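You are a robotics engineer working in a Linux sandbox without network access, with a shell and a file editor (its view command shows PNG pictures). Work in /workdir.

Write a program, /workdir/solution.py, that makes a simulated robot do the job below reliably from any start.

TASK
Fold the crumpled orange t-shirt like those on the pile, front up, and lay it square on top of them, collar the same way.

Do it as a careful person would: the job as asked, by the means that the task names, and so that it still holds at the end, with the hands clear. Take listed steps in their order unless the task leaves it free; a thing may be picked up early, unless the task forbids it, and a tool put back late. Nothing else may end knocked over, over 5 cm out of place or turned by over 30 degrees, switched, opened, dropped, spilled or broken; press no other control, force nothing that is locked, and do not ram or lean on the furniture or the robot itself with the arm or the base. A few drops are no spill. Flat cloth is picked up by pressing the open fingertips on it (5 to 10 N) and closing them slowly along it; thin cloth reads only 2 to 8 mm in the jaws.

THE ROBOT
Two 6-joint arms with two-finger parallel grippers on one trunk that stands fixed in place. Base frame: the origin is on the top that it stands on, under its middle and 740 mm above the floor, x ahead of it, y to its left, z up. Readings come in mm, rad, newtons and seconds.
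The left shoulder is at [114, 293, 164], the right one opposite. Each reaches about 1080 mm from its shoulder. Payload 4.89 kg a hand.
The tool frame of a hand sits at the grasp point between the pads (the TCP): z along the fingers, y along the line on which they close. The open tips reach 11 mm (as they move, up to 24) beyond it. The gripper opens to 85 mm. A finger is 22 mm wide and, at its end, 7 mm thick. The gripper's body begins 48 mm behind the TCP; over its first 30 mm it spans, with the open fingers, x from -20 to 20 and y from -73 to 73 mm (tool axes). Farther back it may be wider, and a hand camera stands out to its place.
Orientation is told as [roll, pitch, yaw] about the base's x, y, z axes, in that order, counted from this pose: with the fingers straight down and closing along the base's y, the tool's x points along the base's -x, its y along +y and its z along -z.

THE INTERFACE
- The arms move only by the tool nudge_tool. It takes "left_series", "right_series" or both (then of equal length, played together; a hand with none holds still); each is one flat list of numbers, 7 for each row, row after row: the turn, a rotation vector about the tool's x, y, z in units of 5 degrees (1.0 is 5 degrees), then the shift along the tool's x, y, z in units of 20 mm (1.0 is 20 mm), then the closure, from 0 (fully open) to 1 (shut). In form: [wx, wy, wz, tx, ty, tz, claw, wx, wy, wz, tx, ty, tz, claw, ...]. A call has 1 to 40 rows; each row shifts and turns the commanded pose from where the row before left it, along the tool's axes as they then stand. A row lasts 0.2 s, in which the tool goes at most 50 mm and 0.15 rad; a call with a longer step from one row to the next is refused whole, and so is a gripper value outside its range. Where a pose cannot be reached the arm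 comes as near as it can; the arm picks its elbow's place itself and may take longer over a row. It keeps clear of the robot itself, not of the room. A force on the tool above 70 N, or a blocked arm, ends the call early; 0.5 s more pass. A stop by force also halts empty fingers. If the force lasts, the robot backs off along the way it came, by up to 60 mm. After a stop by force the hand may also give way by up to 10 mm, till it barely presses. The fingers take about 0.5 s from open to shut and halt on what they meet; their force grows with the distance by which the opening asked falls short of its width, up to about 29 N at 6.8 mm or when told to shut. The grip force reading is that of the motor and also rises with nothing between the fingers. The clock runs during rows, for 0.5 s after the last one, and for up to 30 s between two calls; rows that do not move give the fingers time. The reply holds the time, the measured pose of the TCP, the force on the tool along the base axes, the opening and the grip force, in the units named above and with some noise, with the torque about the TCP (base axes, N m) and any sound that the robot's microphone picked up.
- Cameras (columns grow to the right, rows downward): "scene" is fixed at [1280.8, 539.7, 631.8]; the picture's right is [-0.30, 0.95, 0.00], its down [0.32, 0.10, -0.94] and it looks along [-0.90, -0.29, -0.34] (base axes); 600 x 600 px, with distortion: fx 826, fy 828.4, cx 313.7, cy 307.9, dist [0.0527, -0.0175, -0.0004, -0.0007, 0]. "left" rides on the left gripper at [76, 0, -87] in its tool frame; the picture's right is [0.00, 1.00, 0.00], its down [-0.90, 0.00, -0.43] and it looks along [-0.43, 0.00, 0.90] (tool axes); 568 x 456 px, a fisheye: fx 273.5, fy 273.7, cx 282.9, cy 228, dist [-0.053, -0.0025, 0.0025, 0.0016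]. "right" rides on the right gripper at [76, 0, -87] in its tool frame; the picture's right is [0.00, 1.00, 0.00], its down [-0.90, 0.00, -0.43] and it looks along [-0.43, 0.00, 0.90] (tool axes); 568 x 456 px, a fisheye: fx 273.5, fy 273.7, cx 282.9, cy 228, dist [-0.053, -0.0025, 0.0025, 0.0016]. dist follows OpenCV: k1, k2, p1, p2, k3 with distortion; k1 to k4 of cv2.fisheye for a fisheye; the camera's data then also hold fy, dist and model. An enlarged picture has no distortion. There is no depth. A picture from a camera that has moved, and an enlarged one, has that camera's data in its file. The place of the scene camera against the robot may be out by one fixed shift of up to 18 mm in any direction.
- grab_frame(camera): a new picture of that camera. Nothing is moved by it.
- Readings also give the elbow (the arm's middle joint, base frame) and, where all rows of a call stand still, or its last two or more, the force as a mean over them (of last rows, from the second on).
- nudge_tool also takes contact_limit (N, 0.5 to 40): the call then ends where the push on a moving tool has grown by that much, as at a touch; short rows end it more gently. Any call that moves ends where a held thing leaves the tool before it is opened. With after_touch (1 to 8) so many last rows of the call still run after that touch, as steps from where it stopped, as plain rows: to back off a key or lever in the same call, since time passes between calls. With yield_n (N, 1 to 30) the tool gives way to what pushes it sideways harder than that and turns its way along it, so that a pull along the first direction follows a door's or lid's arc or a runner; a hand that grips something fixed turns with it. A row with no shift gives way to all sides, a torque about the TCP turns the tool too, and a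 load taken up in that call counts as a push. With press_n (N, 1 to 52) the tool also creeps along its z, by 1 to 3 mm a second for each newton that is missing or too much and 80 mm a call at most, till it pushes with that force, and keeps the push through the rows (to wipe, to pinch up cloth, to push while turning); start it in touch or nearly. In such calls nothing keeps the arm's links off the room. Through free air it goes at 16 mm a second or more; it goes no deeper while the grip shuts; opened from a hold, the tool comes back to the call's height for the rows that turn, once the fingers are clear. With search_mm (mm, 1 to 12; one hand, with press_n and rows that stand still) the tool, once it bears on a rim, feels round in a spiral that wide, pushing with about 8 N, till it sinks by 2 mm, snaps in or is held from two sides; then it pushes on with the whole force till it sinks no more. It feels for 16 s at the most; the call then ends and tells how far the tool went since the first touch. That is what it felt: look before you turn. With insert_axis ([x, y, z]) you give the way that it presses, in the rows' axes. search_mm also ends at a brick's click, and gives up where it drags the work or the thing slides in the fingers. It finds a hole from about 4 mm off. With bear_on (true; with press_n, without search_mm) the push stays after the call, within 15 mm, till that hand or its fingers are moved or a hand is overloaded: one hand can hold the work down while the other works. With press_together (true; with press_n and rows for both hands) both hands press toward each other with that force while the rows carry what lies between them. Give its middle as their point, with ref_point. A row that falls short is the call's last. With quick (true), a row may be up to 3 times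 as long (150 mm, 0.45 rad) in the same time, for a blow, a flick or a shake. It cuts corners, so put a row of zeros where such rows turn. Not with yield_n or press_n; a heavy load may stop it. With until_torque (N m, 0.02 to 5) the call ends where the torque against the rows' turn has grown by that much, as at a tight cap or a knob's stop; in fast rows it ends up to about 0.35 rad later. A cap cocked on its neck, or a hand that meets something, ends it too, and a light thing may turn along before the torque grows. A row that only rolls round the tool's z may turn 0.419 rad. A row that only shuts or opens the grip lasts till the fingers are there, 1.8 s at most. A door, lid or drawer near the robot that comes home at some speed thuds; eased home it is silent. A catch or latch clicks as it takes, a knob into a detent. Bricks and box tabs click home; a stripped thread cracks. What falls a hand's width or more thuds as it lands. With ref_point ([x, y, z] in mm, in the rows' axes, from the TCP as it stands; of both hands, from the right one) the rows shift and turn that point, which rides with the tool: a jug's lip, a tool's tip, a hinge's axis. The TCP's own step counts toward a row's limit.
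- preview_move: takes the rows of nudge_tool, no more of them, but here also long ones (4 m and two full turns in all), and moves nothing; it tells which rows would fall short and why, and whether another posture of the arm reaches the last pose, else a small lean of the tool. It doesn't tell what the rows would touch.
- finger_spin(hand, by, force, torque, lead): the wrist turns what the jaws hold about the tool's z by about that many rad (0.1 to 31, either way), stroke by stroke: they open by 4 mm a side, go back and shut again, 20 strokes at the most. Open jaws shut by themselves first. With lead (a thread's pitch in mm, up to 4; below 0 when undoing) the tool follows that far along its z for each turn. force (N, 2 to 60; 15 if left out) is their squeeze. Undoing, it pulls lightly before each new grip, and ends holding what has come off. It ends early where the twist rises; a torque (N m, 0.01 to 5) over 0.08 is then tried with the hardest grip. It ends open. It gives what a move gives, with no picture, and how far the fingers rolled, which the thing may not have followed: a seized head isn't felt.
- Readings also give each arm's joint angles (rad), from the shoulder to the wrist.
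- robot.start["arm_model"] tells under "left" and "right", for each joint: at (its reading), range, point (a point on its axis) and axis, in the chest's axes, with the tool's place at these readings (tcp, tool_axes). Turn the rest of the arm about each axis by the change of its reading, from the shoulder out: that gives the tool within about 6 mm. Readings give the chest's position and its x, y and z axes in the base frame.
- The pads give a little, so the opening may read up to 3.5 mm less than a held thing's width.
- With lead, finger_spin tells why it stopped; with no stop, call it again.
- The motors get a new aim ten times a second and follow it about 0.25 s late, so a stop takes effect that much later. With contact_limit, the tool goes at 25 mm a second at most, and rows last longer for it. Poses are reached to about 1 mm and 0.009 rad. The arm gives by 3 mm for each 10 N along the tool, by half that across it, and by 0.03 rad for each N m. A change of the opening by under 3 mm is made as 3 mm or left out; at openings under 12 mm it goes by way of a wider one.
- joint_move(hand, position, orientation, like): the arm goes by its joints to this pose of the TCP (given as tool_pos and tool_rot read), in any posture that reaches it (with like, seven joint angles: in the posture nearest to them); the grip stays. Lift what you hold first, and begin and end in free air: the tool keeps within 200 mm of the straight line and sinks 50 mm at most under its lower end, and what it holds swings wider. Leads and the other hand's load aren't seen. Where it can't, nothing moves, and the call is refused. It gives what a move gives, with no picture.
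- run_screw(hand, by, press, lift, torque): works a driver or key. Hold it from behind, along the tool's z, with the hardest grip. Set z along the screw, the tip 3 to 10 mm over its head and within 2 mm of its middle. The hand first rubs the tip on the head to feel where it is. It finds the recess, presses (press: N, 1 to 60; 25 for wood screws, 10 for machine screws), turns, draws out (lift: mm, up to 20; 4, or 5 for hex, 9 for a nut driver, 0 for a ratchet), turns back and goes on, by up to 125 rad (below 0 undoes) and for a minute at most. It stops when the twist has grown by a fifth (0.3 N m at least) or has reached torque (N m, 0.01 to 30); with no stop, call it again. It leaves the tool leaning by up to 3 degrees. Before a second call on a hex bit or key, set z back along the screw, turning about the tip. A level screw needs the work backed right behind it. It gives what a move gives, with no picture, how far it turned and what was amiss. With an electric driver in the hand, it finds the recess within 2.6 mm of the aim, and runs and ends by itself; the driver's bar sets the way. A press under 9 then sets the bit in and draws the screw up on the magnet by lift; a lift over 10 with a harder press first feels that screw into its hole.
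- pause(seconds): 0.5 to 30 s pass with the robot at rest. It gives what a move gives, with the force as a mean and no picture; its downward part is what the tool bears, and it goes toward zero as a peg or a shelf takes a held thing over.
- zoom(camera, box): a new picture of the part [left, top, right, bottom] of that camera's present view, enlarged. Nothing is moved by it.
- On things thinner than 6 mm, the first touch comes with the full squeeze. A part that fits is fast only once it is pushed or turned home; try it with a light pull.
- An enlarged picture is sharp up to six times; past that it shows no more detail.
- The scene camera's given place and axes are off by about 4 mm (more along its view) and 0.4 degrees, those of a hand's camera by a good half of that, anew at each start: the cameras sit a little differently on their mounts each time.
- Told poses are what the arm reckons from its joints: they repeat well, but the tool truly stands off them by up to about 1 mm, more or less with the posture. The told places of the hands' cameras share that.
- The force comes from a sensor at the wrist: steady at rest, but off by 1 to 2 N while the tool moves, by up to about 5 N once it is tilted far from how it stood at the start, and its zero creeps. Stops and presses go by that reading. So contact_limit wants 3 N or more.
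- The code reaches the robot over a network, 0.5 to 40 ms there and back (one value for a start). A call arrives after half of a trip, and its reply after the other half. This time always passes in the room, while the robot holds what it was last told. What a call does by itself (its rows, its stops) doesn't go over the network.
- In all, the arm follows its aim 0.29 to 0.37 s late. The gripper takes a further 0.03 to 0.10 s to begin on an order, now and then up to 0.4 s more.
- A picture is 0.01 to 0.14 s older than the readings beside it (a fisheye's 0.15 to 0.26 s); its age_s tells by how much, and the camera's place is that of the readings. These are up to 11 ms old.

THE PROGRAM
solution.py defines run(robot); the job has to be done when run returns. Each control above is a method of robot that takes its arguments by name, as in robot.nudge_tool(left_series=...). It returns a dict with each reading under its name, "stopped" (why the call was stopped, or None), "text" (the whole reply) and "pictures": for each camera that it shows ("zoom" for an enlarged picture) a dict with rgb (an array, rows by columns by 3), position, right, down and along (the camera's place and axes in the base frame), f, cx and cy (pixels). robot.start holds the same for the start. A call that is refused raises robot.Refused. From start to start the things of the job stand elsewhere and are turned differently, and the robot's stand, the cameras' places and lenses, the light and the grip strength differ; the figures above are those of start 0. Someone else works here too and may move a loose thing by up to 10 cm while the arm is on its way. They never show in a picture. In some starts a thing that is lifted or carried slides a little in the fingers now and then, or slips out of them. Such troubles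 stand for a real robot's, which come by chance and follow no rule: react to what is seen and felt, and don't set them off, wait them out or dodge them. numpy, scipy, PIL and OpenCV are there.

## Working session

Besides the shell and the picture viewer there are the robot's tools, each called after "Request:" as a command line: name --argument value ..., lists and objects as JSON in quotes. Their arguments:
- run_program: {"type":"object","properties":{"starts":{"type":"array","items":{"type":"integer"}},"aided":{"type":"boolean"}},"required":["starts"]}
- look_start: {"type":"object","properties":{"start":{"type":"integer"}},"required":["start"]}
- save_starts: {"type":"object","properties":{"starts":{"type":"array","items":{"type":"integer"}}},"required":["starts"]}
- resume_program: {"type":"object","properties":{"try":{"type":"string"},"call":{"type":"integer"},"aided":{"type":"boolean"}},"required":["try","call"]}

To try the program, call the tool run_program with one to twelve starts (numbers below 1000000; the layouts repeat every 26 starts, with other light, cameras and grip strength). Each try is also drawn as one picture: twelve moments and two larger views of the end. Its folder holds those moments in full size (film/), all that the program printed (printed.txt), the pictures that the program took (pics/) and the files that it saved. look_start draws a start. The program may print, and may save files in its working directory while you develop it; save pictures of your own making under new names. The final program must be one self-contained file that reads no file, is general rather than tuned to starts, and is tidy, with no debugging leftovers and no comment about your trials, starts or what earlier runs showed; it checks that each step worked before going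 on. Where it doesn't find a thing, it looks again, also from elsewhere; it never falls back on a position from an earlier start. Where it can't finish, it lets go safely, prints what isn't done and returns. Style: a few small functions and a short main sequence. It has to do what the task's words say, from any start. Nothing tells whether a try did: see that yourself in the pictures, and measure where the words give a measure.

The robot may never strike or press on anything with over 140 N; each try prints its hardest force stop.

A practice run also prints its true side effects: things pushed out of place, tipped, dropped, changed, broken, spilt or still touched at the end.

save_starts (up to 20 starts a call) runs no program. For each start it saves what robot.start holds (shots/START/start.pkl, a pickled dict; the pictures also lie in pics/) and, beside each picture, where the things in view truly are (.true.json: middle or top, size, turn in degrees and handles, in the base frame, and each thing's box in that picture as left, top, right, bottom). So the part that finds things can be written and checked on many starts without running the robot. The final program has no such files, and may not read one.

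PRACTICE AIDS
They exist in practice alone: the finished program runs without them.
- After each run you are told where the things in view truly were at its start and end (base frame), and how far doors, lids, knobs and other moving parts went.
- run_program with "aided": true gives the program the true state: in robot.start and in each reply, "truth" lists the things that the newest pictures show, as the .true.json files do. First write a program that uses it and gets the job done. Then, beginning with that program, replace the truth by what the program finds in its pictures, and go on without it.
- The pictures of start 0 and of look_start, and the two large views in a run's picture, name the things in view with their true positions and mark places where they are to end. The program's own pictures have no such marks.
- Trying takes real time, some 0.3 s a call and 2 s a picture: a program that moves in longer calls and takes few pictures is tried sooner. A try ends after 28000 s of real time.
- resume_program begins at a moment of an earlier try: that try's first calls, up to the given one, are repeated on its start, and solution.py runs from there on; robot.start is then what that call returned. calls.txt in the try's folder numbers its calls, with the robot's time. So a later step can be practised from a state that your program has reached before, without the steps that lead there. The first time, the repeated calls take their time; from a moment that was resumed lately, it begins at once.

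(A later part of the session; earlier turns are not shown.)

```bash
cd /workdir && cat src/c_move.py src/d_hands.py
```

```text
# ---------------------------------------------------------------- motion

Goal = namedtuple("Goal", "position axes opening", defaults=(None, None, None))
Leg = namedtuple("Leg", "goals step by_joints eased rows", defaults=(48, False, False, 1))


def flight(goals, step=90, eased=False):
    """A fast leg through free air, along the joints."""
    return Leg(goals, step, by_joints=True, eased=eased)


def rest(seconds):
    return Leg({}, rows=round(seconds / 0.2))


def poses_between(hand, a, b, fractions, by_joints):
    t = fractions[:, None]
    if by_joints:
        qa, qb = joints_for(hand, a.position, a.axes), joints_for(hand, b.position, b.axes)
        require(not np.isnan([qa, qb]).any(), "a place is out of reach")
        points, axes = skeleton(hand, qa + (qb - qa) * t)
        return points[:, -1], axes
    whole_turn = Rot.from_matrix(a.axes.T @ b.axes).as_rotvec()
    return a.position + (b.position - a.position) * t, a.axes @ Rot.from_rotvec(whole_turn * t).as_matrix()


def timing(leg, starts, ends):
    """How much of a leg is done after each of its rows."""
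    rows = leg.rows
    for hand in starts:
        points, axes = poses_between(hand, starts[hand], ends[hand], np.linspace(0, 1, 11), leg.by_joints)
        turns = Rot.from_matrix(axes[:-1].transpose(0, 2, 1) @ axes[1:]).magnitude()
        rows = max(rows, 10 * norm(np.diff(points, axis=0)).max() / leg.step, 10 * turns.max() / 0.33)
    count = np.arange(1, np.ceil(rows - 1e-6) + 1 + 2 * leg.eased)
    speed = np.minimum(np.minimum(count, count[::-1]), 3 if leg.eased else 1)
    return np.cumsum(speed) / speed.sum()


def series_for(start, path):
    rows = []
    for a, b in zip([start] + path, path):
        rotation = Rot.from_matrix(a.axes.T @ b.axes).as_rotvec(degrees=True)
        rows.append([*rotation / 5, *a.axes.T @ (b.position - a.position) / 20, np.clip(1 - b.opening / OPEN, 0, 1)])
    return np.array(rows)


class Arms:
    """The two arms; every path is checked against the arm model before it is run."""

    def __init__(self, robot):
        self.robot, self.state = robot, robot.start
        self.opening = dict.fromkeys(HANDS, OPEN)
        self.bounds = [-255, 660]

    def position(self, hand):
        return vec(*self.state[hand + "_tool_pos"])

    def axes(self, hand):
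        return Rot.from_euler("xyz", self.state[hand + "_tool_rot"]).as_matrix() @ FINGERS_DOWN

    def pose(self, hand):
        return Goal(self.position(hand), self.axes(hand), self.opening[hand])

    def joints(self, hand):
        return joints_for(hand, self.position(hand), self.axes(hand))

    def force(self, hand):
        return vec(*self.state[hand + "_contact_force"])

    def holds(self, hand):
        return self.opening[hand] == SHUT and 0.9 < self.state[hand + "_width"] < 25

    def span(self):
        return norm(self.position("left") - self.position("right"))

    def look(self, hand):
        return View(self.robot.grab_frame(camera=hand)["pictures"][hand])

    def room(self, hand, points, axes, alone=False):
        points = np.reshape(points, (-1, 3))
        joints = {hand: joints_for(hand, points, [axes] * len(points)), OTHER[hand]: self.joints(OTHER[hand])}
        apart = np.inf if alone else np.nan_to_num(clearance_between(joints["left"], joints["right"])).min()
        return min(clearance(hand, joints[hand], self.bounds).min(), apart)

    def roomiest(self, hand, points, options, enough=25, alone=False):
        """The first of the tool's orientations that leaves enough room at all points, or else the best."""
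        rooms = []
        for axes in options:
            rooms.append(self.room(hand, points, axes, alone))
            if rooms[-1] >= enough:
                break
        return options[np.argmax(rooms)]

    def choose(self, points, options, enough=20, reach=0):
        """The tools' orientations, the earliest among their options, that leave room with the TCPs short of the points by a reach."""
        fits = {hand: [(None, self.joints(hand), enough)] for hand in HANDS}
        for hand in points:
            places, axes = np.reshape(points[hand], (-1, 3)), np.array(options[hand])[:, None]
            joints = joints_for(hand, places - reach * axes[..., 2], axes.repeat(len(places), 1))
            rooms = np.minimum(clearance(hand, joints, self.bounds).reshape(len(axes), -1).min(1), enough)
            fits[hand] = [fit for fit in zip(options[hand], joints.reshape(len(axes), -1, 6), rooms) if fit[2] >= min(3, rooms.max())][:60]
        best, most = None, -np.inf
        for i, j in sorted(np.ndindex(len(fits["left"]), len(fits["right"])), key=sum):
            (left, q_left, room_left), (right, q_right, room_right) = fits["left"][i], fits["right"][j]
            if min(room_left, room_right) > most:
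                room = min(room_left, room_right, np.nan_to_num(clearance_between(q_left, q_right), nan=-999).min())
                best, most = (dict(left=left, right=right), room) if room > most else (best, most)
        return {hand: best[hand] for hand in points}

    def fitted(self, goals):
        """The goals with the tools leaned just enough to leave room."""
        leans = sorted(product(range(-40, 41, 10), repeat=2), key=norm)
        options = {hand: [tilted(goal.axes, lean, norm(lean)) for lean in leans] for hand, goal in goals.items()}
        axes = self.choose({hand: goal.position for hand, goal in goals.items()}, options, 15)
        return {hand: goal._replace(axes=axes[hand]) for hand, goal in goals.items()}

    def paths(self, legs):
        hands = [hand for hand in HANDS if any(hand in leg.goals for leg in legs)]
        starts, paths = {hand: self.pose(hand) for hand in hands}, {hand: [] for hand in hands}
        for leg in legs:
            ends = {hand: Goal(*[old if new is None else new for old, new in zip(start, leg.goals.get(hand, start))])
                    for hand, start in starts.items()}
            fractions = timing(leg, starts, ends)
            for hand, (a, b) in zip(hands, zip(starts.values(), ends.values())):
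                openings = np.round(a.opening + (b.opening - a.opening) * fractions, 2)
                paths[hand] += map(Goal, *poses_between(hand, a, b, fractions, leg.by_joints), openings)
            starts = ends
        return paths

    def is_clear(self, paths):
        joints = {hand: self.joints(hand) for hand in HANDS}
        apart = clearance_between(*joints.values())[0]
        for hand, path in paths.items():
            now = clearance(hand, joints[hand], self.bounds)[0]
            joints[hand] = joints_for(hand, [pose.position for pose in path], [pose.axes for pose in path])
            if clearance(hand, joints[hand], self.bounds).min() < min(0, now - 3):
                return False
        return clearance_between(*joints.values()).min() > min(0, apart - 3)

    def can(self, *legs):
        try:
            return self.is_clear(self.paths(legs))
        except Setback:
            return False

    def move(self, *legs, **options):
        paths = self.paths(legs)
        require(self.is_clear(paths), "an arm has no room for a move")
        for first in range(0, max(map(len, paths.values())), 40):
            self.play({hand: path[first:first + 40] for hand, path in paths.items()}, options)

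    def travel(self, goals, *then, eased=False):
        """Goes to the goals by the first route that is clear, and on through further legs."""
        rise = Leg({hand: Goal(self.position(hand) + 150 * EZ) for hand in goals})
        routes = [[flight(goals, eased=eased)], [Leg(goals, 70)]]
        routes += [[flight({hand: goals[hand]}) for hand in order] for order in permutations(goals)]
        short = {hand: goal._replace(position=goal.position - 120 * goal.axes[:, 2]) for hand, goal in goals.items()}
        routes += [[flight({hand: short[hand]}) for hand in order] + [Leg(goals)] for order in permutations(goals)]
        routes += [[rise] + route for route in routes]
        self.move(*next((route for route in routes if self.can(*route)), routes[0]), *then)

    def play(self, paths, options):
        series = {hand + "_series": series_for(self.pose(hand), path) for hand, path in paths.items()}
        if any(norm(rows[:, :3]).max() > 1.7 or norm(rows[:, 3:6]).max() > 2.47 for rows in series.values()):
            options = dict(options, quick=True)
        try:
            self.state = self.robot.nudge_tool(**{name: rows.ravel().tolist() for name, rows in series.items()}, **options)
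        except self.robot.Refused as refusal:
            raise Setback(f"a move was refused: {refusal}") from None
        self.opening.update({hand: path[-1].opening for hand, path in paths.items()})
        if "contact_limit" not in options:
            require(not self.state["stopped"], f"a move was stopped: {self.state['stopped']}")
            require(all(norm(self.position(hand) - path[-1].position) < 25 for hand, path in paths.items()), "an arm fell short")


# ---------------------------------------------------------------- handling cloth

def outward(hand, point):
    """The level direction in which the arm stretches to reach a point."""
    offset = at(point, 0) * mirror(hand) - at(SHOULDER, 0)
    angle = np.arctan2(offset[1], offset[0]) - np.arcsin(min(1, WRIST_OFFSET / norm(offset)))
    return vec(np.cos(angle), np.sin(angle), 0) * mirror(hand)


def reaching(hand, point, rise, swing, spin=0):
    """The tool's axes with the fingers raised from straight down toward where the arm stretches, and swung outward."""
    out = outward(hand, point)
    return turn(EZ, swing * SIDE[hand]) @ tilted(turn(EZ, spin * SIDE[hand]) @ tool_axes(-EZ, -out), out, rise)


def tip_reach(opening):
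    return 24 - 57.15 * (1 - np.sqrt(1 - ((opening / 2 - 5) / 57.15) ** 2))


def tips_at(point, axes, opening, height):
    """The goal that has the fingertips at a height over a point of the bench."""
    return Goal(at(point, height + 11 * abs(axes[2, 0])) - axes[:, 2] * tip_reach(opening), axes, opening)


def pinch_options(camera_side):
    """The tool's axes that set both fingertips down alike, the most upright first."""
    upright = tool_axes(-EZ, at(camera_side, 0))
    return [tilted(upright, camera_side, angle) for angle in (0, 10, -10, 20, -20, 30, -30, 40, -40)]


def column(point, low=25, high=130):
    return [at(point, low), at(point, high)]


def pinch(arms, points, options, opening=45, floor=0):
    """Presses the open fingertips on the cloth at each hand's point and shuts them slowly."""
    axes = arms.choose({hand: column(point, floor + 10, 130) for hand, point in points.items()}, options, reach=tip_reach(opening))

    def level(width, heights, sway=0):
        return {hand: tips_at(points[hand] + sway * axes[hand][:2, 0], axes[hand], width, floor + height)
                for hand, height in zip(points, np.broadcast_to(heights, len(points)))}

    arms.travel(level(opening, 125 - floor), Leg(level(opening, 25), 55), Leg(level(opening, 5), 12))
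    heights = 5 + np.clip([(arms.force(hand)[2] - 7) * 0.4 - 1 for hand in points], -4.5, 8)
    with suppress(Setback):
        arms.move(*[Leg(level(width, heights, 0.8 * (-1) ** row)) for row, width in enumerate(np.linspace(opening, SHUT, 6))])
        if any(arms.state[hand + "_width"] > 9 for hand in points):
            arms.move(Leg(level(SHUT, heights)))
    if not all(map(arms.holds, points)):
        release(arms, points)
        raise Miss("the fingers did not catch the cloth")


def insistent(grasp):
    """Has a grasp that missed begun again, looking included, up to three times in all."""
    @wraps(grasp)
    def repeated(*arguments):
        for _ in range(2):
            try:
                return grasp(*arguments)
            except Miss:
                pass
        return grasp(*arguments)
    return repeated


def release(arms, hands, opening=40):
    """Opens the fingers and draws them back."""
    def back(distance, rise):
        return {hand: Goal(arms.position(hand) - distance * arms.axes(hand)[:, 2] + rise * EZ, arms.axes(hand), opening)
                for hand in hands}

    arms.move(Leg(back(3, 0), rows=3), Leg(back(6, 0)), Leg(arms.fitted(back(45, 10)), 25), Leg(arms.fitted(back(60, 40))))


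def stretch(arms, most):
    """Draws the hands apart until the cloth between them is taut."""
    direction = unit(arms.position("left") - arms.position("right"))
    goals = {hand: Goal(arms.position(hand) + SIDE[hand] * direction * most / 2) for hand in HANDS}
    arms.move(Leg(goals, step=4), contact_limit=3.5)
    require(all(map(arms.holds, HANDS)), "the shirt slipped out of a hand")
    return arms.span()


def held_out(arms, x, z, span, lean=0, toe=0, slant=0, y=0):
    """Goals that hold a line of the shirt along y. The fingers lean toward the robot and toe in toward each other."""
    half = vec(0, np.sqrt(span ** 2 - slant ** 2), slant) / 2
    changes = sorted(product(range(-32, 33, 8), repeat=2), key=norm)
    goals = {}
    for hand, side in SIDE.items():
        point = vec(x, y, z + abs(slant) / 2) + side * half
        options = [tilted(tilted(tool_axes(-EZ, side * EY), -side * EY, toe + a), -EX, lean + b) for a, b in changes]
        goals[hand] = Goal(point, arms.roomiest(hand, point, options, 15, alone=True))
    return goals


def overhead(hand, x=380, y=190, z=430, lean=15):
    return Goal(vec(x, SIDE[hand] * y, z), tilted(FINGERS_DOWN, -EX, lean), OPEN)


def stand_aside(arms, hand):
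    arms.travel({hand: overhead(hand, x=450, y=500, z=420, lean=0)})


def look_down(arms, hands=HANDS, **where):
    arms.travel({hand: overhead(hand, **where) for hand in hands}, rest(0.4))
    return [arms.look(hand) for hand in hands]


def find_shirt(arms, height=8, hands=HANDS, **where):
    for place in (where, dict(x=430, y=240, z=470, lean=5)):
        for patch in patches(look_down(arms, hands, **place), height, 560):
            if abs(patch.centre[1]) < 460:
                return patch
    raise Setback("the shirt is not in sight")


def find_pile(arms, hands, near=(235, 700)):
    x, y = max(near[0] + 190, 380), abs(near[1])
    for place in (dict(x=x, y=y, z=440, lean=17), dict(x=x + 30, y=y - 80, z=540, lean=12)):
        piles = [patch for view in look_down(arms, hands, **place) for patch in patches([view], K["pz"])
                 if abs(patch.centre[1]) > 480]
        if piles:
            return max(piles, key=lambda patch: len(patch.stripes))
    raise Setback("the pile is not in sight")
```

```bash
cd /workdir && cat src/e_unfold.py src/f_fold.py
```

```text
# ---------------------------------------------------------------- unfolding

HANG_HEIGHT, TIP_HEIGHT = 1020, 300
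DIAGONAL = 705


def survey(arms):
    """The pile, and the x up to which the shirt is laid out."""
    arms.move(Leg({hand: overhead(hand) for hand in HANDS}, 80))
    edge = bench_edge(look_down(arms) + look_down(arms, x=440, y=300, z=380, lean=20))
    arms.bounds = [arms.bounds[0], 900] if edge else [-550, arms.bounds[1]]
    return folded_shape(find_pile(arms, HANDS)), edge or 430


def loose_tip(arms, shirt, edge):
    """A hand and a spot for the tip of cloth that sticks out farthest within reach."""
    reach = norm(shirt.outline - shirt.centre)
    peaks = np.flatnonzero(reach == ndi.maximum_filter1d(reach, 21, mode="wrap"))
    for tip, hand in product(shirt.outline[peaks[np.argsort(-reach[peaks])]], ("right", "left")):
        if SIDE[hand] * tip[1] < -150:
            continue
        out = unit(tip - shirt.points[norm(shirt.points - tip) < 90].mean(0))
        point = shirt.points[norm(shirt.points - tip) < 50].mean(0)
        options = pinch_options(out) + pinch_options(-out)
        if point[0] < edge - 15 and any(arms.room(hand, column(point), axes, alone=True) > 12 for axes in options):
            return hand, point, options
    raise Setback("no edge of the shirt is within reach")


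@insistent
def pick_up(arms, edge):
    """Pinches a loose tip of the shirt, and tells which hand has it."""
    hand, point, options = loose_tip(arms, find_shirt(arms), edge)
    stand_aside(arms, OTHER[hand])
    pinch(arms, {hand: point}, {hand: options}, 60)
    return hand


def watch_pose(hand, axis, bearing):
    """The free hand's pose that has its camera level and aimed at a vertical line."""
    direction = at(heading(-SIDE[hand] * bearing), 0)
    axes = tool_axes(direction - 0.45 * EZ, -EZ)
    return Goal(at(axis, TIP_HEIGHT) - 350 * direction - axes @ CAMERA_MOUNT, axes, OPEN)


def hang(arms, hand, edge):
    """Lifts the shirt until it hangs free and still."""
    point = vec(np.clip(edge - 70, 290, 320), SIDE[hand] * 165, HANG_HEIGHT)
    if arms.position(hand)[2] < 170:
        arms.move(Leg(arms.fitted({hand: Goal(at(arms.position(hand), 180), arms.axes(hand))})))
    goal = Goal(point, reaching(hand, point, 95, 20, 150 * np.sign(arms.joints(hand)[0, 5])))
    arms.travel({hand: goal}, flight({OTHER[hand]: watch_pose(OTHER[hand], point, 126)}), rest(1.6), eased=True)
    require(arms.holds(hand), "the shirt slipped out of the hand")


@insistent
def take_lowest_corner(arms, hand):
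    top, views = arms.position(OTHER[hand]), []
    for bearing in (126, 98):
        arms.travel({hand: watch_pose(hand, top, bearing)}, rest(0.2))
        views.append(arms.look(hand))
    point = lowest_corner(views, top)
    options = [reaching(hand, point, rise, swing) for rise in (95, 85, 70, 55, 40) for swing in (0, 15, -15)]
    axes = max(options, key=lambda a: min(arms.room(hand, np.linspace(point, point - 110 * a[:, 2] - 45 * EZ, 4), a), 35))
    ready = {hand: Goal(point - 110 * axes[:, 2] - 45 * EZ, axes, OPEN)}
    arms.travel(ready, rest(0.4))
    with suppress(Setback):
        point = lowest_corner(views + [arms.look(hand)], top)
        arms.move(Leg({hand: Goal(point - 30 * axes[:, 2] - 45 * EZ)}, 40), Leg({hand: Goal(point)}, 30))
        arms.move(Leg({hand: Goal(point + 3 * EZ, None, SHUT)}), Leg({hand: Goal(point + 9 * EZ)}, rows=2))
        if arms.state[hand + "_width"] > 9:
            arms.move(Leg({hand: Goal()}, rows=2))
    if not arms.holds(hand):
        arms.move(Leg(ready))
        raise Miss("the fingers did not catch the hanging corner")


def keep_one_hold(arms, keeper="right"):
    """Leaves the shirt to one hand, if any holds it, and tells which."""
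    for hand in (keeper, OTHER[keeper]):
        if arms.holds(hand):
            release(arms, [OTHER[hand]])
            stand_aside(arms, OTHER[hand])
            return hand
    return None


def spread_diagonal(arms, holder, edge):
    """Takes the lowest corner, hand after hand, until two opposite ones are held; tells the hand that it last hung from."""
    for _ in range(4):
        hang(arms, holder, edge)
        take_lowest_corner(arms, OTHER[holder])
        span = arms.span()
        arms.travel(held_out(arms, 300, 620, span - 100, 10, 15), Leg(held_out(arms, 300, 620, span + 10, 10, 15)))
        if stretch(arms, 110) > DIAGONAL:
            return holder
        holder = keep_one_hold(arms, OTHER[holder])
    raise Setback("the shirt does not come untangled")


def lay_yoke(arms, hand, edge):
    """Lays the shoulders down, and the hand lets go of its sleeve; the other keeps the hem's corner up."""
    span = arms.span() - 4
    slope = dict(span=span, toe=15, slant=-0.45 * span * SIDE[hand], y=50 * SIDE[hand])
    down = held_out(arms, np.interp(edge, [315, 465], [290, 365]), 50, **slope)
    slack = arms.fitted({hand: down[hand]._replace(position=down[hand].position - K["slack"] * SIDE[hand] * EY - 10 * EX)})
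    arms.move(Leg(held_out(arms, 160, 300, lean=40, **slope)), rest(0.4), Leg(down, 35), Leg(slack, 35))
    release(arms, [hand])


@insistent
def take_shoulder(arms, hand):
    """Takes the shoulder on the side whose hem the other hand holds."""
    side, shirt = SIDE[hand], find_shirt(arms, 5, [hand], x=340, y=130, z=400)
    neck, bearing, misfit = find_neck(shirt, side * np.arange(138, 172, 2), side * np.arange(0, 180, 4))
    require(misfit < 5.5 and neck[0] < arms.position(OTHER[hand])[0] - 35 and 0 < side * neck[1] < 170,
            "the shoulders do not lie open")
    point = neck + rotated(vec(-66, side * 214), bearing)
    pinch(arms, {hand: point}, {hand: pinch_options(heading(bearing + 15 * side))})
    arms.move(Leg(arms.fitted({hand: Goal(at(point, 440) + 110 * side * EY, arms.axes(hand))})))


def lift_side(arms, span):
    """Lifts the shirt by the line between the hands, and tells that line's length."""
    arms.move(Leg({hand: Goal(at(arms.position(hand), max(200, arms.position(hand)[2]))) for hand in HANDS}),
              flight(held_out(arms, 330, 610, span, 0, 10), 70))
    return stretch(arms, 150) - 3


def lay_open(arms, edge, span):
    """Lays the shirt toward the robot, so that its free side lies flat along the bench's edge."""
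    low = np.interp(edge, [315, 365, 410, 465], [390, 355, 305, 245])
    if arms.bounds[1] > edge + 300:
        start = [Leg(held_out(arms, edge + 70, 560, span, -15)), Leg(held_out(arms, edge + 60, 410, span))]
    else:
        start = [Leg(held_out(arms, edge + 90, 600, span, -15)), Leg(held_out(arms, edge - 35, 460, span, 10), 35)]
    arms.move(*start, Leg(held_out(arms, 175, low, span, 58, -20), 35), Leg(held_out(arms, 175, 150, span - 20, 58, -20), 45),
              Leg(held_out(arms, 200, 65, span - 25, 55, -15), 45))
    release(arms, HANDS)


# ---------------------------------------------------------------- folding

SHIRT_LENGTH, STRIPE_LENGTH, NECK_WIDTH = 670, 300, 150
INNER_CREASE = 120


def line_end(shirt, through, direction):
    return end_of(shirt.points, through, direction, 3) - 21 * direction


def side_line(shirt, collar_hand):
    """The ends of a line just inside the side that lies flat."""
    hem = shirt.points[np.argmax(shirt.points @ [1, -SIDE[collar_hand]])]
    body = shirt.points[shirt.points[:, 0] < hem[0] + 40]
    corners = {collar_hand: body[np.argmax(body @ [1, SIDE[collar_hand] / 2])], OTHER[collar_hand]: hem}
    ends = {hand: line_end(shirt, corners[hand] - vec(30, 0), vec(0, side)) for hand, side in SIDE.items()}
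    require(shirt.area > 120000 and norm(ends["left"] - ends["right"]) > 480, "the shirt does not lie open")
    return ends


def fold_line(shirt, collar_hand, width):
    """The ends of the outer lengthwise fold, which lies square to the stripes; None unless the front is up and flat."""
    if len(shirt.stripes) < 600:
        return None
    stripes = shirt.stripes[shirt.stripes[:, 0] > shirt.stripes[:, 0].max() - 150]
    along = square_to(stripes, vec(0, 1))
    out, down = -left_of(along), -SIDE[collar_hand] * along
    through = out * (np.percentile(stripes @ out, 99) + 3 - (STRIPE_LENGTH - width) / 2) + along * (stripes @ along).mean()
    hem = end_of(shirt.points, through + 10 * out, down, 3) - end_of(shirt.points, through - 60 * out, down, 3)
    down = -SIDE[collar_hand] * unit(along + left_of(unit(hem)))
    shoulder = shirt.points[abs((shirt.points - through) @ out + (width - NECK_WIDTH) / 2) < 25]
    neck_tip = shoulder[np.argsort(shoulder @ down)[:8]].mean(0)
    ends = {collar_hand: line_end(shirt, neck_tip + out * (width - NECK_WIDTH) / 2, -down),
            OTHER[collar_hand]: line_end(shirt, through, down)}
    return ends if norm(ends["left"] - ends["right"]) > 565 else None


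@insistent
def take_side(arms, collar_hand, width):
    """Pinches both ends of the first fold, or else of the free side, and tells whether it was the fold."""
    shirt = find_shirt(arms, 5)
    fold = fold_line(shirt, collar_hand, width)
    ends = fold or side_line(shirt, collar_hand)
    pinch(arms, ends, {hand: pinch_options(unit(ends[hand] - ends[OTHER[hand]])) for hand in HANDS})
    return fold is not None


def turn_front_up(arms, collar_hand, edge, width):
    """Turns the shirt over from side to side until it is held by its first fold, front up."""
    span = lift_side(arms, 550)
    for _ in range(4):
        lay_open(arms, edge, span)
        at_fold = take_side(arms, collar_hand, width)
        span = lift_side(arms, arms.span() + 15)
        if at_fold:
            return
    raise Setback("the shirt's front does not show")


def fold_sides(arms, width):
    """Lays the hanging shirt down in a zigzag, with both sides under it."""
    span, inner = arms.span() - 3, INNER_CREASE
    arms.move(Leg(held_out(arms, inner + 270, width + 270, span)), Leg(held_out(arms, inner + 120, width + 120, span, 35, -10), 35),
              Leg(held_out(arms, inner, width, span, 60, -15), 35), Leg(held_out(arms, inner + 100, width - 80, span, 45, -10), 35),
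              Leg(held_out(arms, inner + width, 32, span, 40), 35))
    release(arms, HANDS)


def checked_shape(patch, length, width):
    shape = folded_shape(patch)
    require(abs(shape.length - length) < 0.06 * length and abs(shape.width - width) < 20
            and patch.area > 0.82 * shape.length * shape.width, "a fold did not come out square")
    return shape


@insistent
def take_cross_fold(arms, collar_hand, edge, pile):
    """Pinches both ends of the cross fold, and tells the direction toward the collar."""
    strip = find_shirt(arms, 15)
    shape = checked_shape(strip, SHIRT_LENGTH, pile.width)
    along = shape.collar * np.sign(shape.collar[1])
    up, out = SIDE[collar_hand] * along, -left_of(along)
    middle = shape.centre + up * (shape.length / 2 - pile.length - 8)
    # A slight slant of the fold keeps the hem's half from peeping out at the outer side.
    out = unit(out + up * (0.023 - 0.37 * square_to(strip.stripes, up) @ out))
    ends = {hand: end_of(strip.points, middle, way) - 30 * way for hand, way in ((collar_hand, out), (OTHER[collar_hand], -out))}
    ends[collar_hand][0] = min(ends[collar_hand][0], edge - 12)
    pinch(arms, ends, dict.fromkeys(HANDS, pinch_options(-out)))
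    return up


def fold_half(arms, up):
    """Rolls the cross fold up over the collar and back, which lays the hem's half under the front."""
    start = {hand: arms.pose(hand) for hand in HANDS}

    def leg(ahead, z, lean, step):
        return Leg(arms.fitted({hand: Goal(at(pose.position[:2] + (ahead - 105) * up, z), tilted(pose.axes, up, lean))
                                for hand, pose in start.items()}), step)

    arms.move(leg(45, 130, 0, 38), leg(260, 177, -5, 45), leg(400, 305, 10, 45), leg(180, 250, 25, 85), leg(70, 140, 20, 55),
              leg(10, 36, 0, 40), leg(-5, 34, 0, 25))
    release(arms, HANDS)
```

```bash
cd /workdir && cat src/g_stack.py; cat dev/hooks.py; cat dev/exp.py
```

```text
# ---------------------------------------------------------------- stacking

PILE_HEIGHT = 39
REACH = 1095
FLAP, PLEAT = 52, 80
K = dict(over=35, slack=100, pz=30, bite=12, open=50, flop=22, lift=20)


def sides_of(shape, pile):
    """For each hand, the direction toward the side of the folded shirt that it carries."""
    return {hand: side * np.sign(pile.collar[0]) * left_of(shape.collar) for hand, side in SIDE.items()}


def pile_hand(pile):
    return "left" if pile.centre[1] > 0 else "right"


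def stretched_options(pile, tilts, toes):
    """The tool's axes for the arm that reaches across to the pile."""
    ways = [heading(SIDE[pile_hand(pile)] * (90 + toe)) for toe in toes]
    return [tilted(tool_axes(-EZ, at(way, 0)), way, tilt) for way in ways for tilt in tilts]


def push_pile(arms, pile, x):
    """Slides the pile along its length until its middle is at an x, and tells how it then lies."""
    hand, distance = pile_hand(pile), x - pile.centre[0]
    way = pile.collar * np.sign(pile.collar[0] * distance)
    touch = pile.centre - (pile.length / 2 + (34 if way @ pile.collar > 0 else 18)) * way
    start, end = touch - 35 * way, touch + abs(distance) * way
    axes = arms.choose({hand: column(start) + column(end)}, {hand: pinch_options(-way) + pinch_options(way)})[hand]

    def tips(point, height):
        return {hand: tips_at(point, axes, OPEN, height)}

    arms.travel(tips(start, 160), Leg(tips(start, 60)), Leg(tips(start, 8), 26), Leg(tips(end, 8), 18),
                Leg(tips(end - 15 * way, 12)), Leg(tips(end - 15 * way, 150)))
    return pile._replace(centre=pile.centre + abs(distance) * way)


def draw_pile_near(arms, pile, edge):
    """Slides the pile to where both hands reach along all of it."""
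    x = min((330 if pile.collar[0] > 0 else 273 + K["over"]) + (abs(pile.centre[1]) - 675) / 2, edge - 60)
    moved = folded_shape(find_pile(arms, [pile_hand(pile)], push_pile(arms, pile, x).centre))
    require(abs(moved.centre[0] - x) < 25, "the pile did not slide")
    return moved


@insistent
def take_packet(arms, pile):
    """Pinches all layers below both shoulders; tells the folded shirt's rectangle and, for each side, how far its stripes begin above the cross fold."""
    packet = find_shirt(arms, 20)
    shape = checked_shape(packet, pile.length, pile.width)
    across = left_of(shape.collar)
    shape = shape._replace(centre=shape.centre + across * ((packet.centre - shape.centre) @ across))
    middle = shape.centre + (shape.length / 2 - FLAP - PLEAT / 2) * shape.collar
    sides, points, tails = sides_of(shape, pile), {}, {}
    for hand, side in sides.items():
        points[hand] = end_of(packet.points, middle, side) - (36 - 6 * side[0]) * side
        line = shape.centre + 110 * side
        tails[hand] = norm(end_of(packet.stripes, line, shape.collar) - end_of(packet.points, line, -shape.collar))
    pinch(arms, points, dict.fromkeys(HANDS, pinch_options(sides[pile_hand(pile)])), PLEAT, 5)
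    return shape, tails


def carried(arms, pile, middle, z, collar, span, pitch=0):
    """Goals that hold the folded shirt level. The fingers lean toward its collar, and toe in where an arm has to stretch."""
    sides, near = sides_of(pile._replace(collar=collar), pile), pile_hand(pile)
    tips = {hand: at(middle + side * span / 2, z) for hand, side in sides.items()}
    upright = tool_axes(-EZ, at(sides[near], 0))
    options = dict.fromkeys(HANDS, [tilted(upright, collar, pitch + more) for more in (0, 15, -15, 30)] + pinch_options(sides[near]))
    options[OTHER[near]] = options[near] + stretched_options(pile, [70], range(-10, 61, 2))
    axes = arms.choose(tips, options, 14, tip_reach(SHUT))
    return {hand: Goal(tips[hand] - tip_reach(SHUT) * axes[hand][:, 2], axes[hand]) for hand in HANDS}


def lay_on_pile(arms, shape, pile):
    """Carries the hanging shirt over the pile and lays it down, from the cross fold on, until its collar is at the pile's."""
    tips = [(arms.position(hand) + tip_reach(SHUT) * arms.axes(hand)[:, 2])[:2] for hand in HANDS]
    grip, span, drop = np.mean(tips, 0), norm(tips[0] - tips[1]) - 3, shape.length - FLAP - PLEAT
    fold = (pile.centre + (pile.length / 2 + K["over"] - FLAP - drop) * pile.collar
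            + (grip - shape.centre) @ left_of(shape.collar) * left_of(pile.collar))

    def over_pile(ahead, z, step):
        return flight(carried(arms, pile, fold + ahead * pile.collar, PILE_HEIGHT + z, pile.collar, span, 40 * ahead / drop), step)

    arms.move(Leg(carried(arms, pile, grip - 40 * shape.collar, 130, shape.collar, span), 35),
              Leg(carried(arms, pile, grip - 130 * shape.collar, drop + 60, shape.collar, span), 45),
              Leg(carried(arms, pile, vec(370, 0.15 * fold[1]), drop + 80, unit(shape.collar + pile.collar), span), 50),
              Leg(carried(arms, pile, vec(440, 0.45 * fold[1]), drop + 80, pile.collar, span), 60),
              flight(carried(arms, pile, vec(420, 0.8 * fold[1]), drop + 80, pile.collar, span), 60),
              over_pile(0, drop + 30, 35), rest(0.6))
    arms.move(over_pile(0.3 * drop, 0.7 * drop, 35), over_pile(0.7 * drop, 0.45 * drop, 35), over_pile(drop - 10, 60, 30), over_pile(drop, 36, 25))
    film(arms, pile)
    release(arms, HANDS)


def withdraw(arms, pile):
    """Brings the arm that reached across back to its own side."""
    hand = OTHER[pile_hand(pile)]
    arms.travel({hand: overhead(hand, x=450, y=0)})


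@insistent
def pull_straight(arms, pile, tails):
    """Draws the cross fold to the pile's end, which takes out the pleat that the shirt was carried by."""
    near, sides, back = pile_hand(pile), sides_of(pile, pile), -pile.collar
    K["pz"] = 50
    top = find_pile(arms, [near], pile.centre)
    K["pz"] = 30
    end = end_of(top.points, pile.centre, back, 60)
    end = np.mean([end_of(top.points, end - 35 * back, side) for side in sides.values()], 0) + 35 * back
    stripes = top.stripes[(end - top.stripes) @ back > 165]
    require(len(stripes) > 1000, "the shirt's stripes do not show on the pile")
    astray = np.percentile((stripes - end) @ sides[near], [2, 98]).mean() * sides[near]
    starts = {hand: end_of(stripes, end + astray + 116 * side, -back) + (tails[hand] - K["bite"]) * back for hand, side in sides.items()}
    ends = {hand: end + 116 * side - K["flop"] * back for hand, side in sides.items()}
    options = {near: pinch_options(-sides[near]), OTHER[near]: stretched_options(pile, (50, 60, 70), sorted(range(-9, 61, 3), key=abs))}
    pinch(arms, starts, options, K["open"], PILE_HEIGHT + 4)
    options[near] += [tilted(axes, -EX, lean) for axes in options[near] for lean in (20, 40)]

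    def leg(part, height, step):
        points = {hand: at(starts[hand] + part * (ends[hand] - starts[hand]), PILE_HEIGHT + height) for hand in HANDS}
        alike = {hand: sorted(options[hand], key=lambda axes: -np.sum(axes * arms.axes(hand))) for hand in HANDS}
        axes = arms.choose(points, alike, 10, tip_reach(SHUT))
        return Leg({hand: tips_at(points[hand], axes[hand], SHUT, points[hand][2]) for hand in HANDS}, step)

    arms.move(leg(0.2, K["lift"], 20), leg(0.85, K["lift"], 20), leg(1, 8, 12))
    film(arms, pile)
    release(arms, HANDS)


def film(arms, pile):
    pass


def stack(arms, pile, edge):
    moved = draw_pile_near(arms, pile, edge)
    shape, tails = take_packet(arms, moved)
    lay_on_pile(arms, shape, moved)
    withdraw(arms, pile)
    pull_straight(arms, push_pile(arms, moved, pile.centre[0]), tails)
    withdraw(arms, pile)


# ---------------------------------------------------------------- the job

def fold_and_stack(arms, pile, edge):
    hand = spread_diagonal(arms, keep_one_hold(arms) or pick_up(arms, edge), edge)
    lay_yoke(arms, hand, edge)
    take_shoulder(arms, hand)
    turn_front_up(arms, hand, edge, pile.width)
    fold_sides(arms, pile.width + 3)
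    fold_half(arms, take_cross_fold(arms, hand, edge, pile))
    stack(arms, pile, edge)


def run(robot):
    arms = Arms(robot)
    pile, edge = survey(arms)
    for attempt in range(K.get("attempts", 2)):
        try:
            fold_and_stack(arms, pile, edge)
            return
        except Setback as trouble:
            print("Starting again:", trouble)
            if arms.state["time"] > K.get("late", 80):
                return


# ================================================================ development hooks
import os, re, time, pickle, traceback, functools
np.set_printoptions(suppress=True, precision=1, linewidth=200)
def _log(*a):
    with open('log.txt', 'a') as f: print(*a, file=f)
class _Spy:
    def __init__(s, robot):
        s.r = robot; s.start = robot.start; s.Refused = robot.Refused; s.n = 0; s.calls = 0; s.t0 = time.time(); s.stage = ''
        if 'left_tool_pos' not in s.start: s.start = s.pause(seconds=0.5)
        s.st = s.start
    def truth(s, d):
        return next((t for t in d.get('truth', []) if t['name'] == 'orange t-shirt'), None)
    def note(s, tag, st, hands=HANDS):
        s.st = st; s.calls += 1
        extra = [l[:120] for l in st['text'].split('\n') if not l.startswith(('time', 'left_', 'right_', 'chest', 'left joints allow', 'right joints allow', 'stop', 'hardest'))]
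        _log(f"  #{s.calls} {tag} t={st['time']} r={time.time()-s.t0:.0f}", *[f"{h[0].upper()}{np.round(st[h+'_tool_pos']).astype(int)} F{np.array(st[h+'_contact_force'])} w{st[h+'_width']}" for h in hands], (st['stopped'] or '')[:90], *extra)
        return st
    def nudge_tool(s, **a):
        hands = [h for h in HANDS if h + '_series' in a]
        st = s.note(f"mv{len(a[hands[0]+'_series'])//7}", s.r.nudge_tool(**a), hands)
        if s.stage in FILM and len(a[hands[0]+'_series']) > 56: s.grab_frame('scene')
        return st
    def pause(s, **a): return s.note('pause', s.r.pause(**a))
    def joint_move(s, **a): return s.note('jm', s.r.joint_move(**a))
    def keep(s, r, key, name):
        s.calls += 1
        d = dict(r['pictures'][key]); t = d['truth'] = s.truth(r); d['things'] = r.get('truth')
        d['tcp'] = {h: (np.array(s.st[h + '_tool_pos']), np.array(s.st[h + '_tool_rot'])) for h in HANDS}
        pickle.dump(d, open(f'p{s.n:02d}_{name}_{s.stage}.pkl', 'wb'))
        _log(f'  #{s.calls} p{s.n:02d} {name}', *([np.array(t['own_corners'] + [t['neck']]).astype(int).tolist(), t['top_z']] if t and name != 'right' else [])); s.n += 1
        return r
    def grab_frame(s, camera): return s.keep(s.r.grab_frame(camera=camera), camera, camera)
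    def zoom(s, **a): return s.keep(s.r.zoom(**a), 'zoom', 'zoom')
def _trace(name, stage):
    f = globals().get(name)
    if f is None: return
    @functools.wraps(f)
    def g(*a, **k):
        if stage: _log('==', name); _spy.stage = name
        r = f(*a, **k)
        if r is not None: _log(' ', name, '->', re.sub(r'\s+', ' ', re.sub(r'np\.float\d+|array', '', re.sub(r'(\.\d)\d+', r'\1', str(r))))[:200])
        return r
    globals()[name] = g
_is_clear = Arms.is_clear
def _why(self, paths):
    ok = _is_clear(self, paths)
    if not ok:
        Q = {h: self.joints(h) for h in HANDS}; self.why = []
        for h, path in paths.items():
            Q[h] = joints_for(h, [p.position for p in path], [p.axes for p in path])
            m = {k: np.nan_to_num(v, nan=-999) for k, v in margins(h, Q[h], self.bounds).items()}; k = min(m, key=lambda k: m[k].min()); i = m[k].argmin()
            self.why.append((h, k, round(m[k][i]), f'{i}/{len(path)}', path[i].position, Q[h][i]))
        self.why.append(('between', clearance_between(*Q.values()).min())); _spy.why = self.why
    return ok
Arms.is_clear = _why
_require = require
def require(condition, trouble):
    if not condition: _log('  !!', trouble, *(getattr(_spy, 'why', []) if 'no room' in trouble else []))
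    _require(condition, trouble)
FILM = ()
_run = run
def run(robot):
    global _spy
    _spy = _Spy(robot)
    for n in STAGES: _trace(n, True)
    for n in TRACED: _trace(n, False)
    try: experiment(_spy, int(re.findall(r'start(\d+)', os.getcwd())[0]))
    except Exception: _log(traceback.format_exc()[-700:])
    _log('END', _spy.st['time'])
STAGES = 'survey pick_up spread_diagonal lay_yoke take_shoulder lay_open take_side fold_sides take_cross_fold fold_half take_packet lay_on_pile inspect draw_pile_near push_pile pull_straight withdraw'.split()
TRACED = 'lowest_corner stretch side_line fold_line folded_shape bench_edge find_neck'.split()
FILM = ()
def _zoom(arms, cam, v, pts):
    P = v.project(np.array(pts, float)); lo, hi = P.min(0), P.max(0); c, r = (lo + hi) / 2, (hi - lo).max() / 2
    size = np.array(v.rgb.shape[1::-1]) - 1; r = min(r, size.min() / 2); c = np.clip(c, r, size - r)
    try: arms.robot.zoom(camera=cam, box=[int(x) for x in [*(c - r), *(c + r)]])
    except Exception as e: _log('zoom', e)
class _Scene:
    def __init__(s, d): s.d = d; s.rgb = d['rgb']
    def project(s, P):
        d = s.d; l = (P - np.array(d['position'])) @ np.array([d['right'], d['down'], d['along']]).T
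        return l[:, :2] / l[:, 2:] * d['f'] + [d['cx'], d['cy']]
def film(arms, pile):
    m = (arms.position('left') + arms.position('right')) / 2; m[2] = max(60, m[2] - 110)
    _zoom(arms, 'scene', _Scene(arms.robot.start['pictures']['scene']), m + 230 * np.vstack([np.eye(3), -np.eye(3)]))
def checked_shape(patch, length, width):
    shape = folded_shape(patch); _log('  fill', patch.area / shape.length / shape.width)
    require(abs(shape.length - length) < 0.15 * length and abs(shape.width - width) < 60, 'a fold did not come out square')
    return shape
def inspect(arms, pile, scene=True):
    hand = pile_hand(pile)
    arms.travel({hand: overhead(hand, x=max(pile.centre[0] + 190, 380), y=abs(pile.centre[1]), z=400, lean=25)}, rest(0.4))
    _zoom(arms, hand, arms.look(hand), lifted(pile.centre + 1.15 * (corners_of(pile) - pile.centre), 50))
    box = lifted(pile.centre + 1.1 * (corners_of(pile) - pile.centre), 50)
    if scene:
        _zoom(arms, OTHER[hand], arms.look(OTHER[hand]), box); _zoom(arms, 'scene', _Scene(arms.robot.start['pictures']['scene']), box)
def watch(arms, pile):
    other = OTHER[pile_hand(pile)]; s = -SIDE[other]
    for p, rise, spin in [((520, 330, 250), 35, 0), ((450, 200, 300), 35, 0), ((400, 150, 300), 35, 0), ((400, 0, 300), 35, 0)]:
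        p = vec(*p) * [1, s, 1]; d = unit(pile.centre - 40 * pile.collar - p[:2])
        axes = tilted(tool_axes(-EZ, at(d, 0)), d, 75)
        if arms.can(flight({other: Goal(p, axes, OPEN)})): arms.move(flight({other: Goal(p, axes, OPEN)})); break
    else: _log('no watch pose')
def stack(arms, pile, edge):
    look_down(arms); pile = folded_shape(find_pile(arms, [pile_hand(pile)], pile.centre)); K['late'] = 0
    moved = draw_pile_near(arms, pile, edge)
    shape, tails = take_packet(arms, moved)
    lay_on_pile(arms, shape, moved)
    withdraw(arms, pile)
    if pile.collar[0] < 0: moved = push_pile(arms, moved, pile.centre[0])
    pull_straight(arms, moved, tails)
    withdraw(arms, pile)
    if pile.collar[0] > 0: moved = push_pile(arms, moved, pile.centre[0])
    watch(arms, pile); inspect(arms, moved); find_pile(arms, [pile_hand(pile)], moved.centre)
    look_down(arms, [pile_hand(pile)], x=max(moved.centre[0] + 70, 250), y=abs(moved.centre[1]), z=400, lean=10)
def experiment(robot, k):
    order = [17, 8, 1, 1008, 12, 7, 1013, 9, 19, 1006, 11, 26]
    n = order.index(k) if k in order else k
    K.update(over=(35, 35, 15)[n % 3], slack=(100, 40)[n // 2 % 2], **[dict(bite=12, open=50), dict(bite=4, open=50, flop=16)][n % 2]); _log('variant', K)
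    _run(robot)
```

```bash
cd /workdir; for f in sheet fin tops zs; do echo "--- $f"; cat dev/$f.py; done; ls runs/023_start1013 runs/023_start1013/* | head -120
```

```text
--- sheet
import sys,glob,pickle,cv2,numpy as np,os
# usage: sheet.py run [pattern] [cols] [size]
run=sum([sorted(glob.glob(f'/workdir/runs/{x}')) for x in sys.argv[1].split(',')],[])
pat=sys.argv[2] if len(sys.argv)>2 else 'p*'
cols=int(sys.argv[3]) if len(sys.argv)>3 else 4
S=int(sys.argv[4]) if len(sys.argv)>4 else 420
ims=[]
for r in run:
  for f in sorted(set(sum([glob.glob(f'{r}/{p}.pkl') for p in pat.split(',')],[]))):
    im=pickle.load(open(f,'rb'))['rgb'][:,:,::-1]; k=S/max(im.shape[:2]); im=cv2.resize(im,None,fx=k,fy=k,interpolation=cv2.INTER_AREA)
    im=np.pad(im,((0,S-im.shape[0]),(0,S-im.shape[1]),(0,0)))
    cv2.putText(im,r.split('start')[-1]+' '+os.path.basename(f)[:-4],(4,16),0,0.5,(0,255,255),1); ims.append(im)
cols=min(cols,len(ims))
while len(ims)%cols: ims.append(ims[0]*0)
cv2.imwrite('/workdir/view/a.png',np.vstack([np.hstack(ims[i:i+cols]) for i in range(0,len(ims),cols)]))
--- fin
import sys,glob,pickle,cv2,numpy as np,os
# fin.py runglobs stage-pattern picks cols size : the picks-th pictures matching the pattern, per run
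a=sys.argv; S=int(a[5]); ims=[]
for r in sum([sorted(glob.glob(f'/workdir/runs/{x}')) for x in a[1].split(',')],[]):
  fs=sorted(set(sum([glob.glob(f'{r}/{p}.pkl') for p in a[2].split(',')],[])),key=lambda f:int(os.path.basename(f)[1:].split('_')[0]))
  if not fs: continue
  for i in map(int,a[3].split(',')):
    if not -len(fs)<=i<len(fs): ims.append(np.zeros((S,S,3),np.uint8)); continue
    f=fs[i]; im=pickle.load(open(f,'rb'))['rgb'][:,:,::-1]; k=S/max(im.shape[:2]); im=cv2.resize(im,None,fx=k,fy=k,interpolation=cv2.INTER_AREA)
    im=np.pad(im,((0,S-im.shape[0]),(0,S-im.shape[1]),(0,0)))
    cv2.putText(im,r.split('start')[-1]+' '+os.path.basename(f)[:-4],(4,16),0,0.5,(0,255,255),1); ims.append(im)
cols=min(int(a[4]),len(ims))
while len(ims)%cols: ims.append(ims[0]*0)
cv2.imwrite('/workdir/view/a.png',np.vstack([np.hstack(ims[i:i+cols]) for i in range(0,len(ims),cols)]))
--- tops
import sys,glob; sys.path.insert(0,'/workdir/dev')
from lib import *
# tops.py runglob pattern cols res [x0 x1 y0 y1 z]
a=sys.argv; cols=int(a[3]); res=float(a[4]); b=[float(x) for x in a[5:]] or [0,560,-450,450,5]
ims=[]
for r in sum([sorted(glob.glob(f'/workdir/runs/{x}')) for x in a[1].split(',')],[]):
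  for f in sorted(set(sum([glob.glob(f'{r}/{p}.pkl') for p in a[2].split(',')],[]))):
    c=load(f); im=c.top(b[0:2],b[2:4],b[4],res)[:,:,::-1].copy()
    for x in np.arange(np.ceil(b[0]/100)*100,b[1],100):
        for y in np.arange(np.ceil(b[2]/100)*100,b[3],100): cv2.drawMarker(im,(int((y-b[2])/res),int((x-b[0])/res)),(255,0,0),0,9 if y==0 else 4)
    t=c.d.get('truth')
    if t:
        for n,p in zip(['H1','H2','S2','S1','N'],t['own_corners']+[t['neck']]):
            q=(int((p[1]-b[2])/res),int((p[0]-b[0])/res)); cv2.circle(im,q,2,(0,255,0),-1); cv2.putText(im,n,q,0,.4,(0,255,0),1)
    cv2.putText(im,r.split('start')[-1]+' '+os.path.basename(f)[:-4],(4,14),0,0.45,(0,255,255),1); ims.append(im)
cols=min(cols,len(ims))
while len(ims)%cols: ims.append(ims[0]*0)
cv2.imwrite('/workdir/view/b.png',np.vstack([np.hstack(ims[i:i+cols]) for i in range(0,len(ims),cols)]))
--- zs
import pickle,glob,cv2,numpy as np,sys,os
sys.path.insert(0,'/workdir/dev')
from lib import *
# zs.py runglobs patterns cols size x y z radius : crops round a point
a=sys.argv; cols=int(a[3]); S=int(a[4]); P=np.array([float(v) for v in a[5:8]]); R=float(a[8]); ims=[]
for r in sum([sorted(glob.glob(f'/workdir/runs/{x}')) for x in a[1].split(',')],[]):
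  for f in sorted(set(sum([glob.glob(f'{r}/{p}.pkl') for p in a[2].split(',')],[]))):
    c=load(f); m=c.project(P); k=S/2/(np.arctan(R/np.linalg.norm(P-c.p))*c.d['f'])
    im=cv2.warpAffine(c.d['rgb'][:,:,::-1],np.array([[k,0,S/2-k*m[0]],[0,k,S/2-k*m[1]]]),(S,S),flags=cv2.INTER_CUBIC)
    if c.A[1][2]>0.3: im=im[::-1,::-1].copy()
    cv2.putText(im,os.path.basename(r).replace('start','')+' '+os.path.basename(f)[:3],(4,16),0,.5,(0,255,255)); ims.append(im)
cols=min(cols,len(ims))
while len(ims)%cols: ims.append(ims[0]*0)
cv2.imwrite('/workdir/view/a.png',np.vstack([np.hstack(ims[i:i+cols]) for i in range(0,len(ims),cols)]))
runs/023_start1013/calls.txt
runs/023_start1013/film.png
runs/023_start1013/log.txt
runs/023_start1013/p00_left_survey.pkl
runs/023_start1013/p01_right_survey.pkl
runs/023_start1013/p02_left_survey.pkl
runs/023_start1013/p03_right_survey.pkl
runs/023_start1013/p04_left_survey.pkl
runs/023_start1013/p05_right_survey.pkl
runs/023_start1013/p06_left_pick_up.pkl
runs/023_start1013/p07_right_pick_up.pkl
runs/023_start1013/p08_left_spread_diagonal.pkl
runs/023_start1013/p09_left_spread_diagonal.pkl
runs/023_start1013/p10_left_spread_diagonal.pkl
runs/023_start1013/p11_right_take_shoulder.pkl
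runs/023_start1013/p12_left_take_side.pkl
runs/023_start1013/p13_right_take_side.pkl
runs/023_start1013/p14_left_take_cross_fold.pkl
runs/023_start1013/p15_right_take_cross_fold.pkl
runs/023_start1013/p16_left_fold_half.pkl
runs/023_start1013/p17_right_fold_half.pkl
runs/023_start1013/p18_left_fold_half.pkl
runs/023_start1013/p19_left_push_pile.pkl
runs/023_start1013/p20_left_take_packet.pkl
runs/023_start1013/p21_right_take_packet.pkl
runs/023_start1013/p22_zoom_lay_on_pile.pkl
runs/023_start1013/p23_left_pull_straight.pkl
runs/023_start1013/p24_zoom_pull_straight.pkl
runs/023_start1013/p25_left_inspect.pkl
runs/023_start1013/p26_zoom_inspect.pkl
runs/023_start1013/p27_right_inspect.pkl
runs/023_start1013/p28_zoom_inspect.pkl
runs/023_start1013/p29_zoom_inspect.pkl
runs/023_start1013/p30_left_inspect.pkl
runs/023_start1013/p31_left_inspect.pkl
runs/023_start1013/printed.txt
runs/023_start1013/solution.py

runs/023_start1013:
calls.txt
film
film.png
log.txt
p00_left_survey.pkl
p01_right_survey.pkl
p02_left_survey.pkl
p03_right_survey.pkl
p04_left_survey.pkl
p05_right_survey.pkl
p06_left_pick_up.pkl
p07_right_pick_up.pkl
p08_left_spread_diagonal.pkl
p09_left_spread_diagonal.pkl
p10_left_spread_diagonal.pkl
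p11_right_take_shoulder.pkl
p12_left_take_side.pkl
p13_right_take_side.pkl
p14_left_take_cross_fold.pkl
p15_right_take_cross_fold.pkl
p16_left_fold_half.pkl
p17_right_fold_half.pkl
p18_left_fold_half.pkl
p19_left_push_pile.pkl
p20_left_take_packet.pkl
p21_right_take_packet.pkl
p22_zoom_lay_on_pile.pkl
p23_left_pull_straight.pkl
p24_zoom_pull_straight.pkl
p25_left_inspect.pkl
p26_zoom_inspect.pkl
p27_right_inspect.pkl
p28_zoom_inspect.pkl
p29_zoom_inspect.pkl
p30_left_inspect.pkl
p31_left_inspect.pkl
pics
printed.txt
solution.py

runs/023_start1013/film:
00_0s.png
01_14s.png
02_30s.png
03_45s.png
04_58s.png
05_74s.png
06_95s.png
07_109s.png
08_124s.png
09_144s.png
10_165s.png
11_175s.png

runs/023_start1013/pics:
000_left.json
000_left.png
000_right.json
000_right.png
000_scene.json
000_scene.png
003_left.json
003_left.png
004_right.json
004_right.png
006_left.json
006_left.png
007_right.json
007_right.png
010_left.json
010_left.png
011_right.json
011_right.png
013_left.json
013_left.png
014_right.json
014_right.png
023_left.json
023_left.png
025_left.json
025_left.png
```

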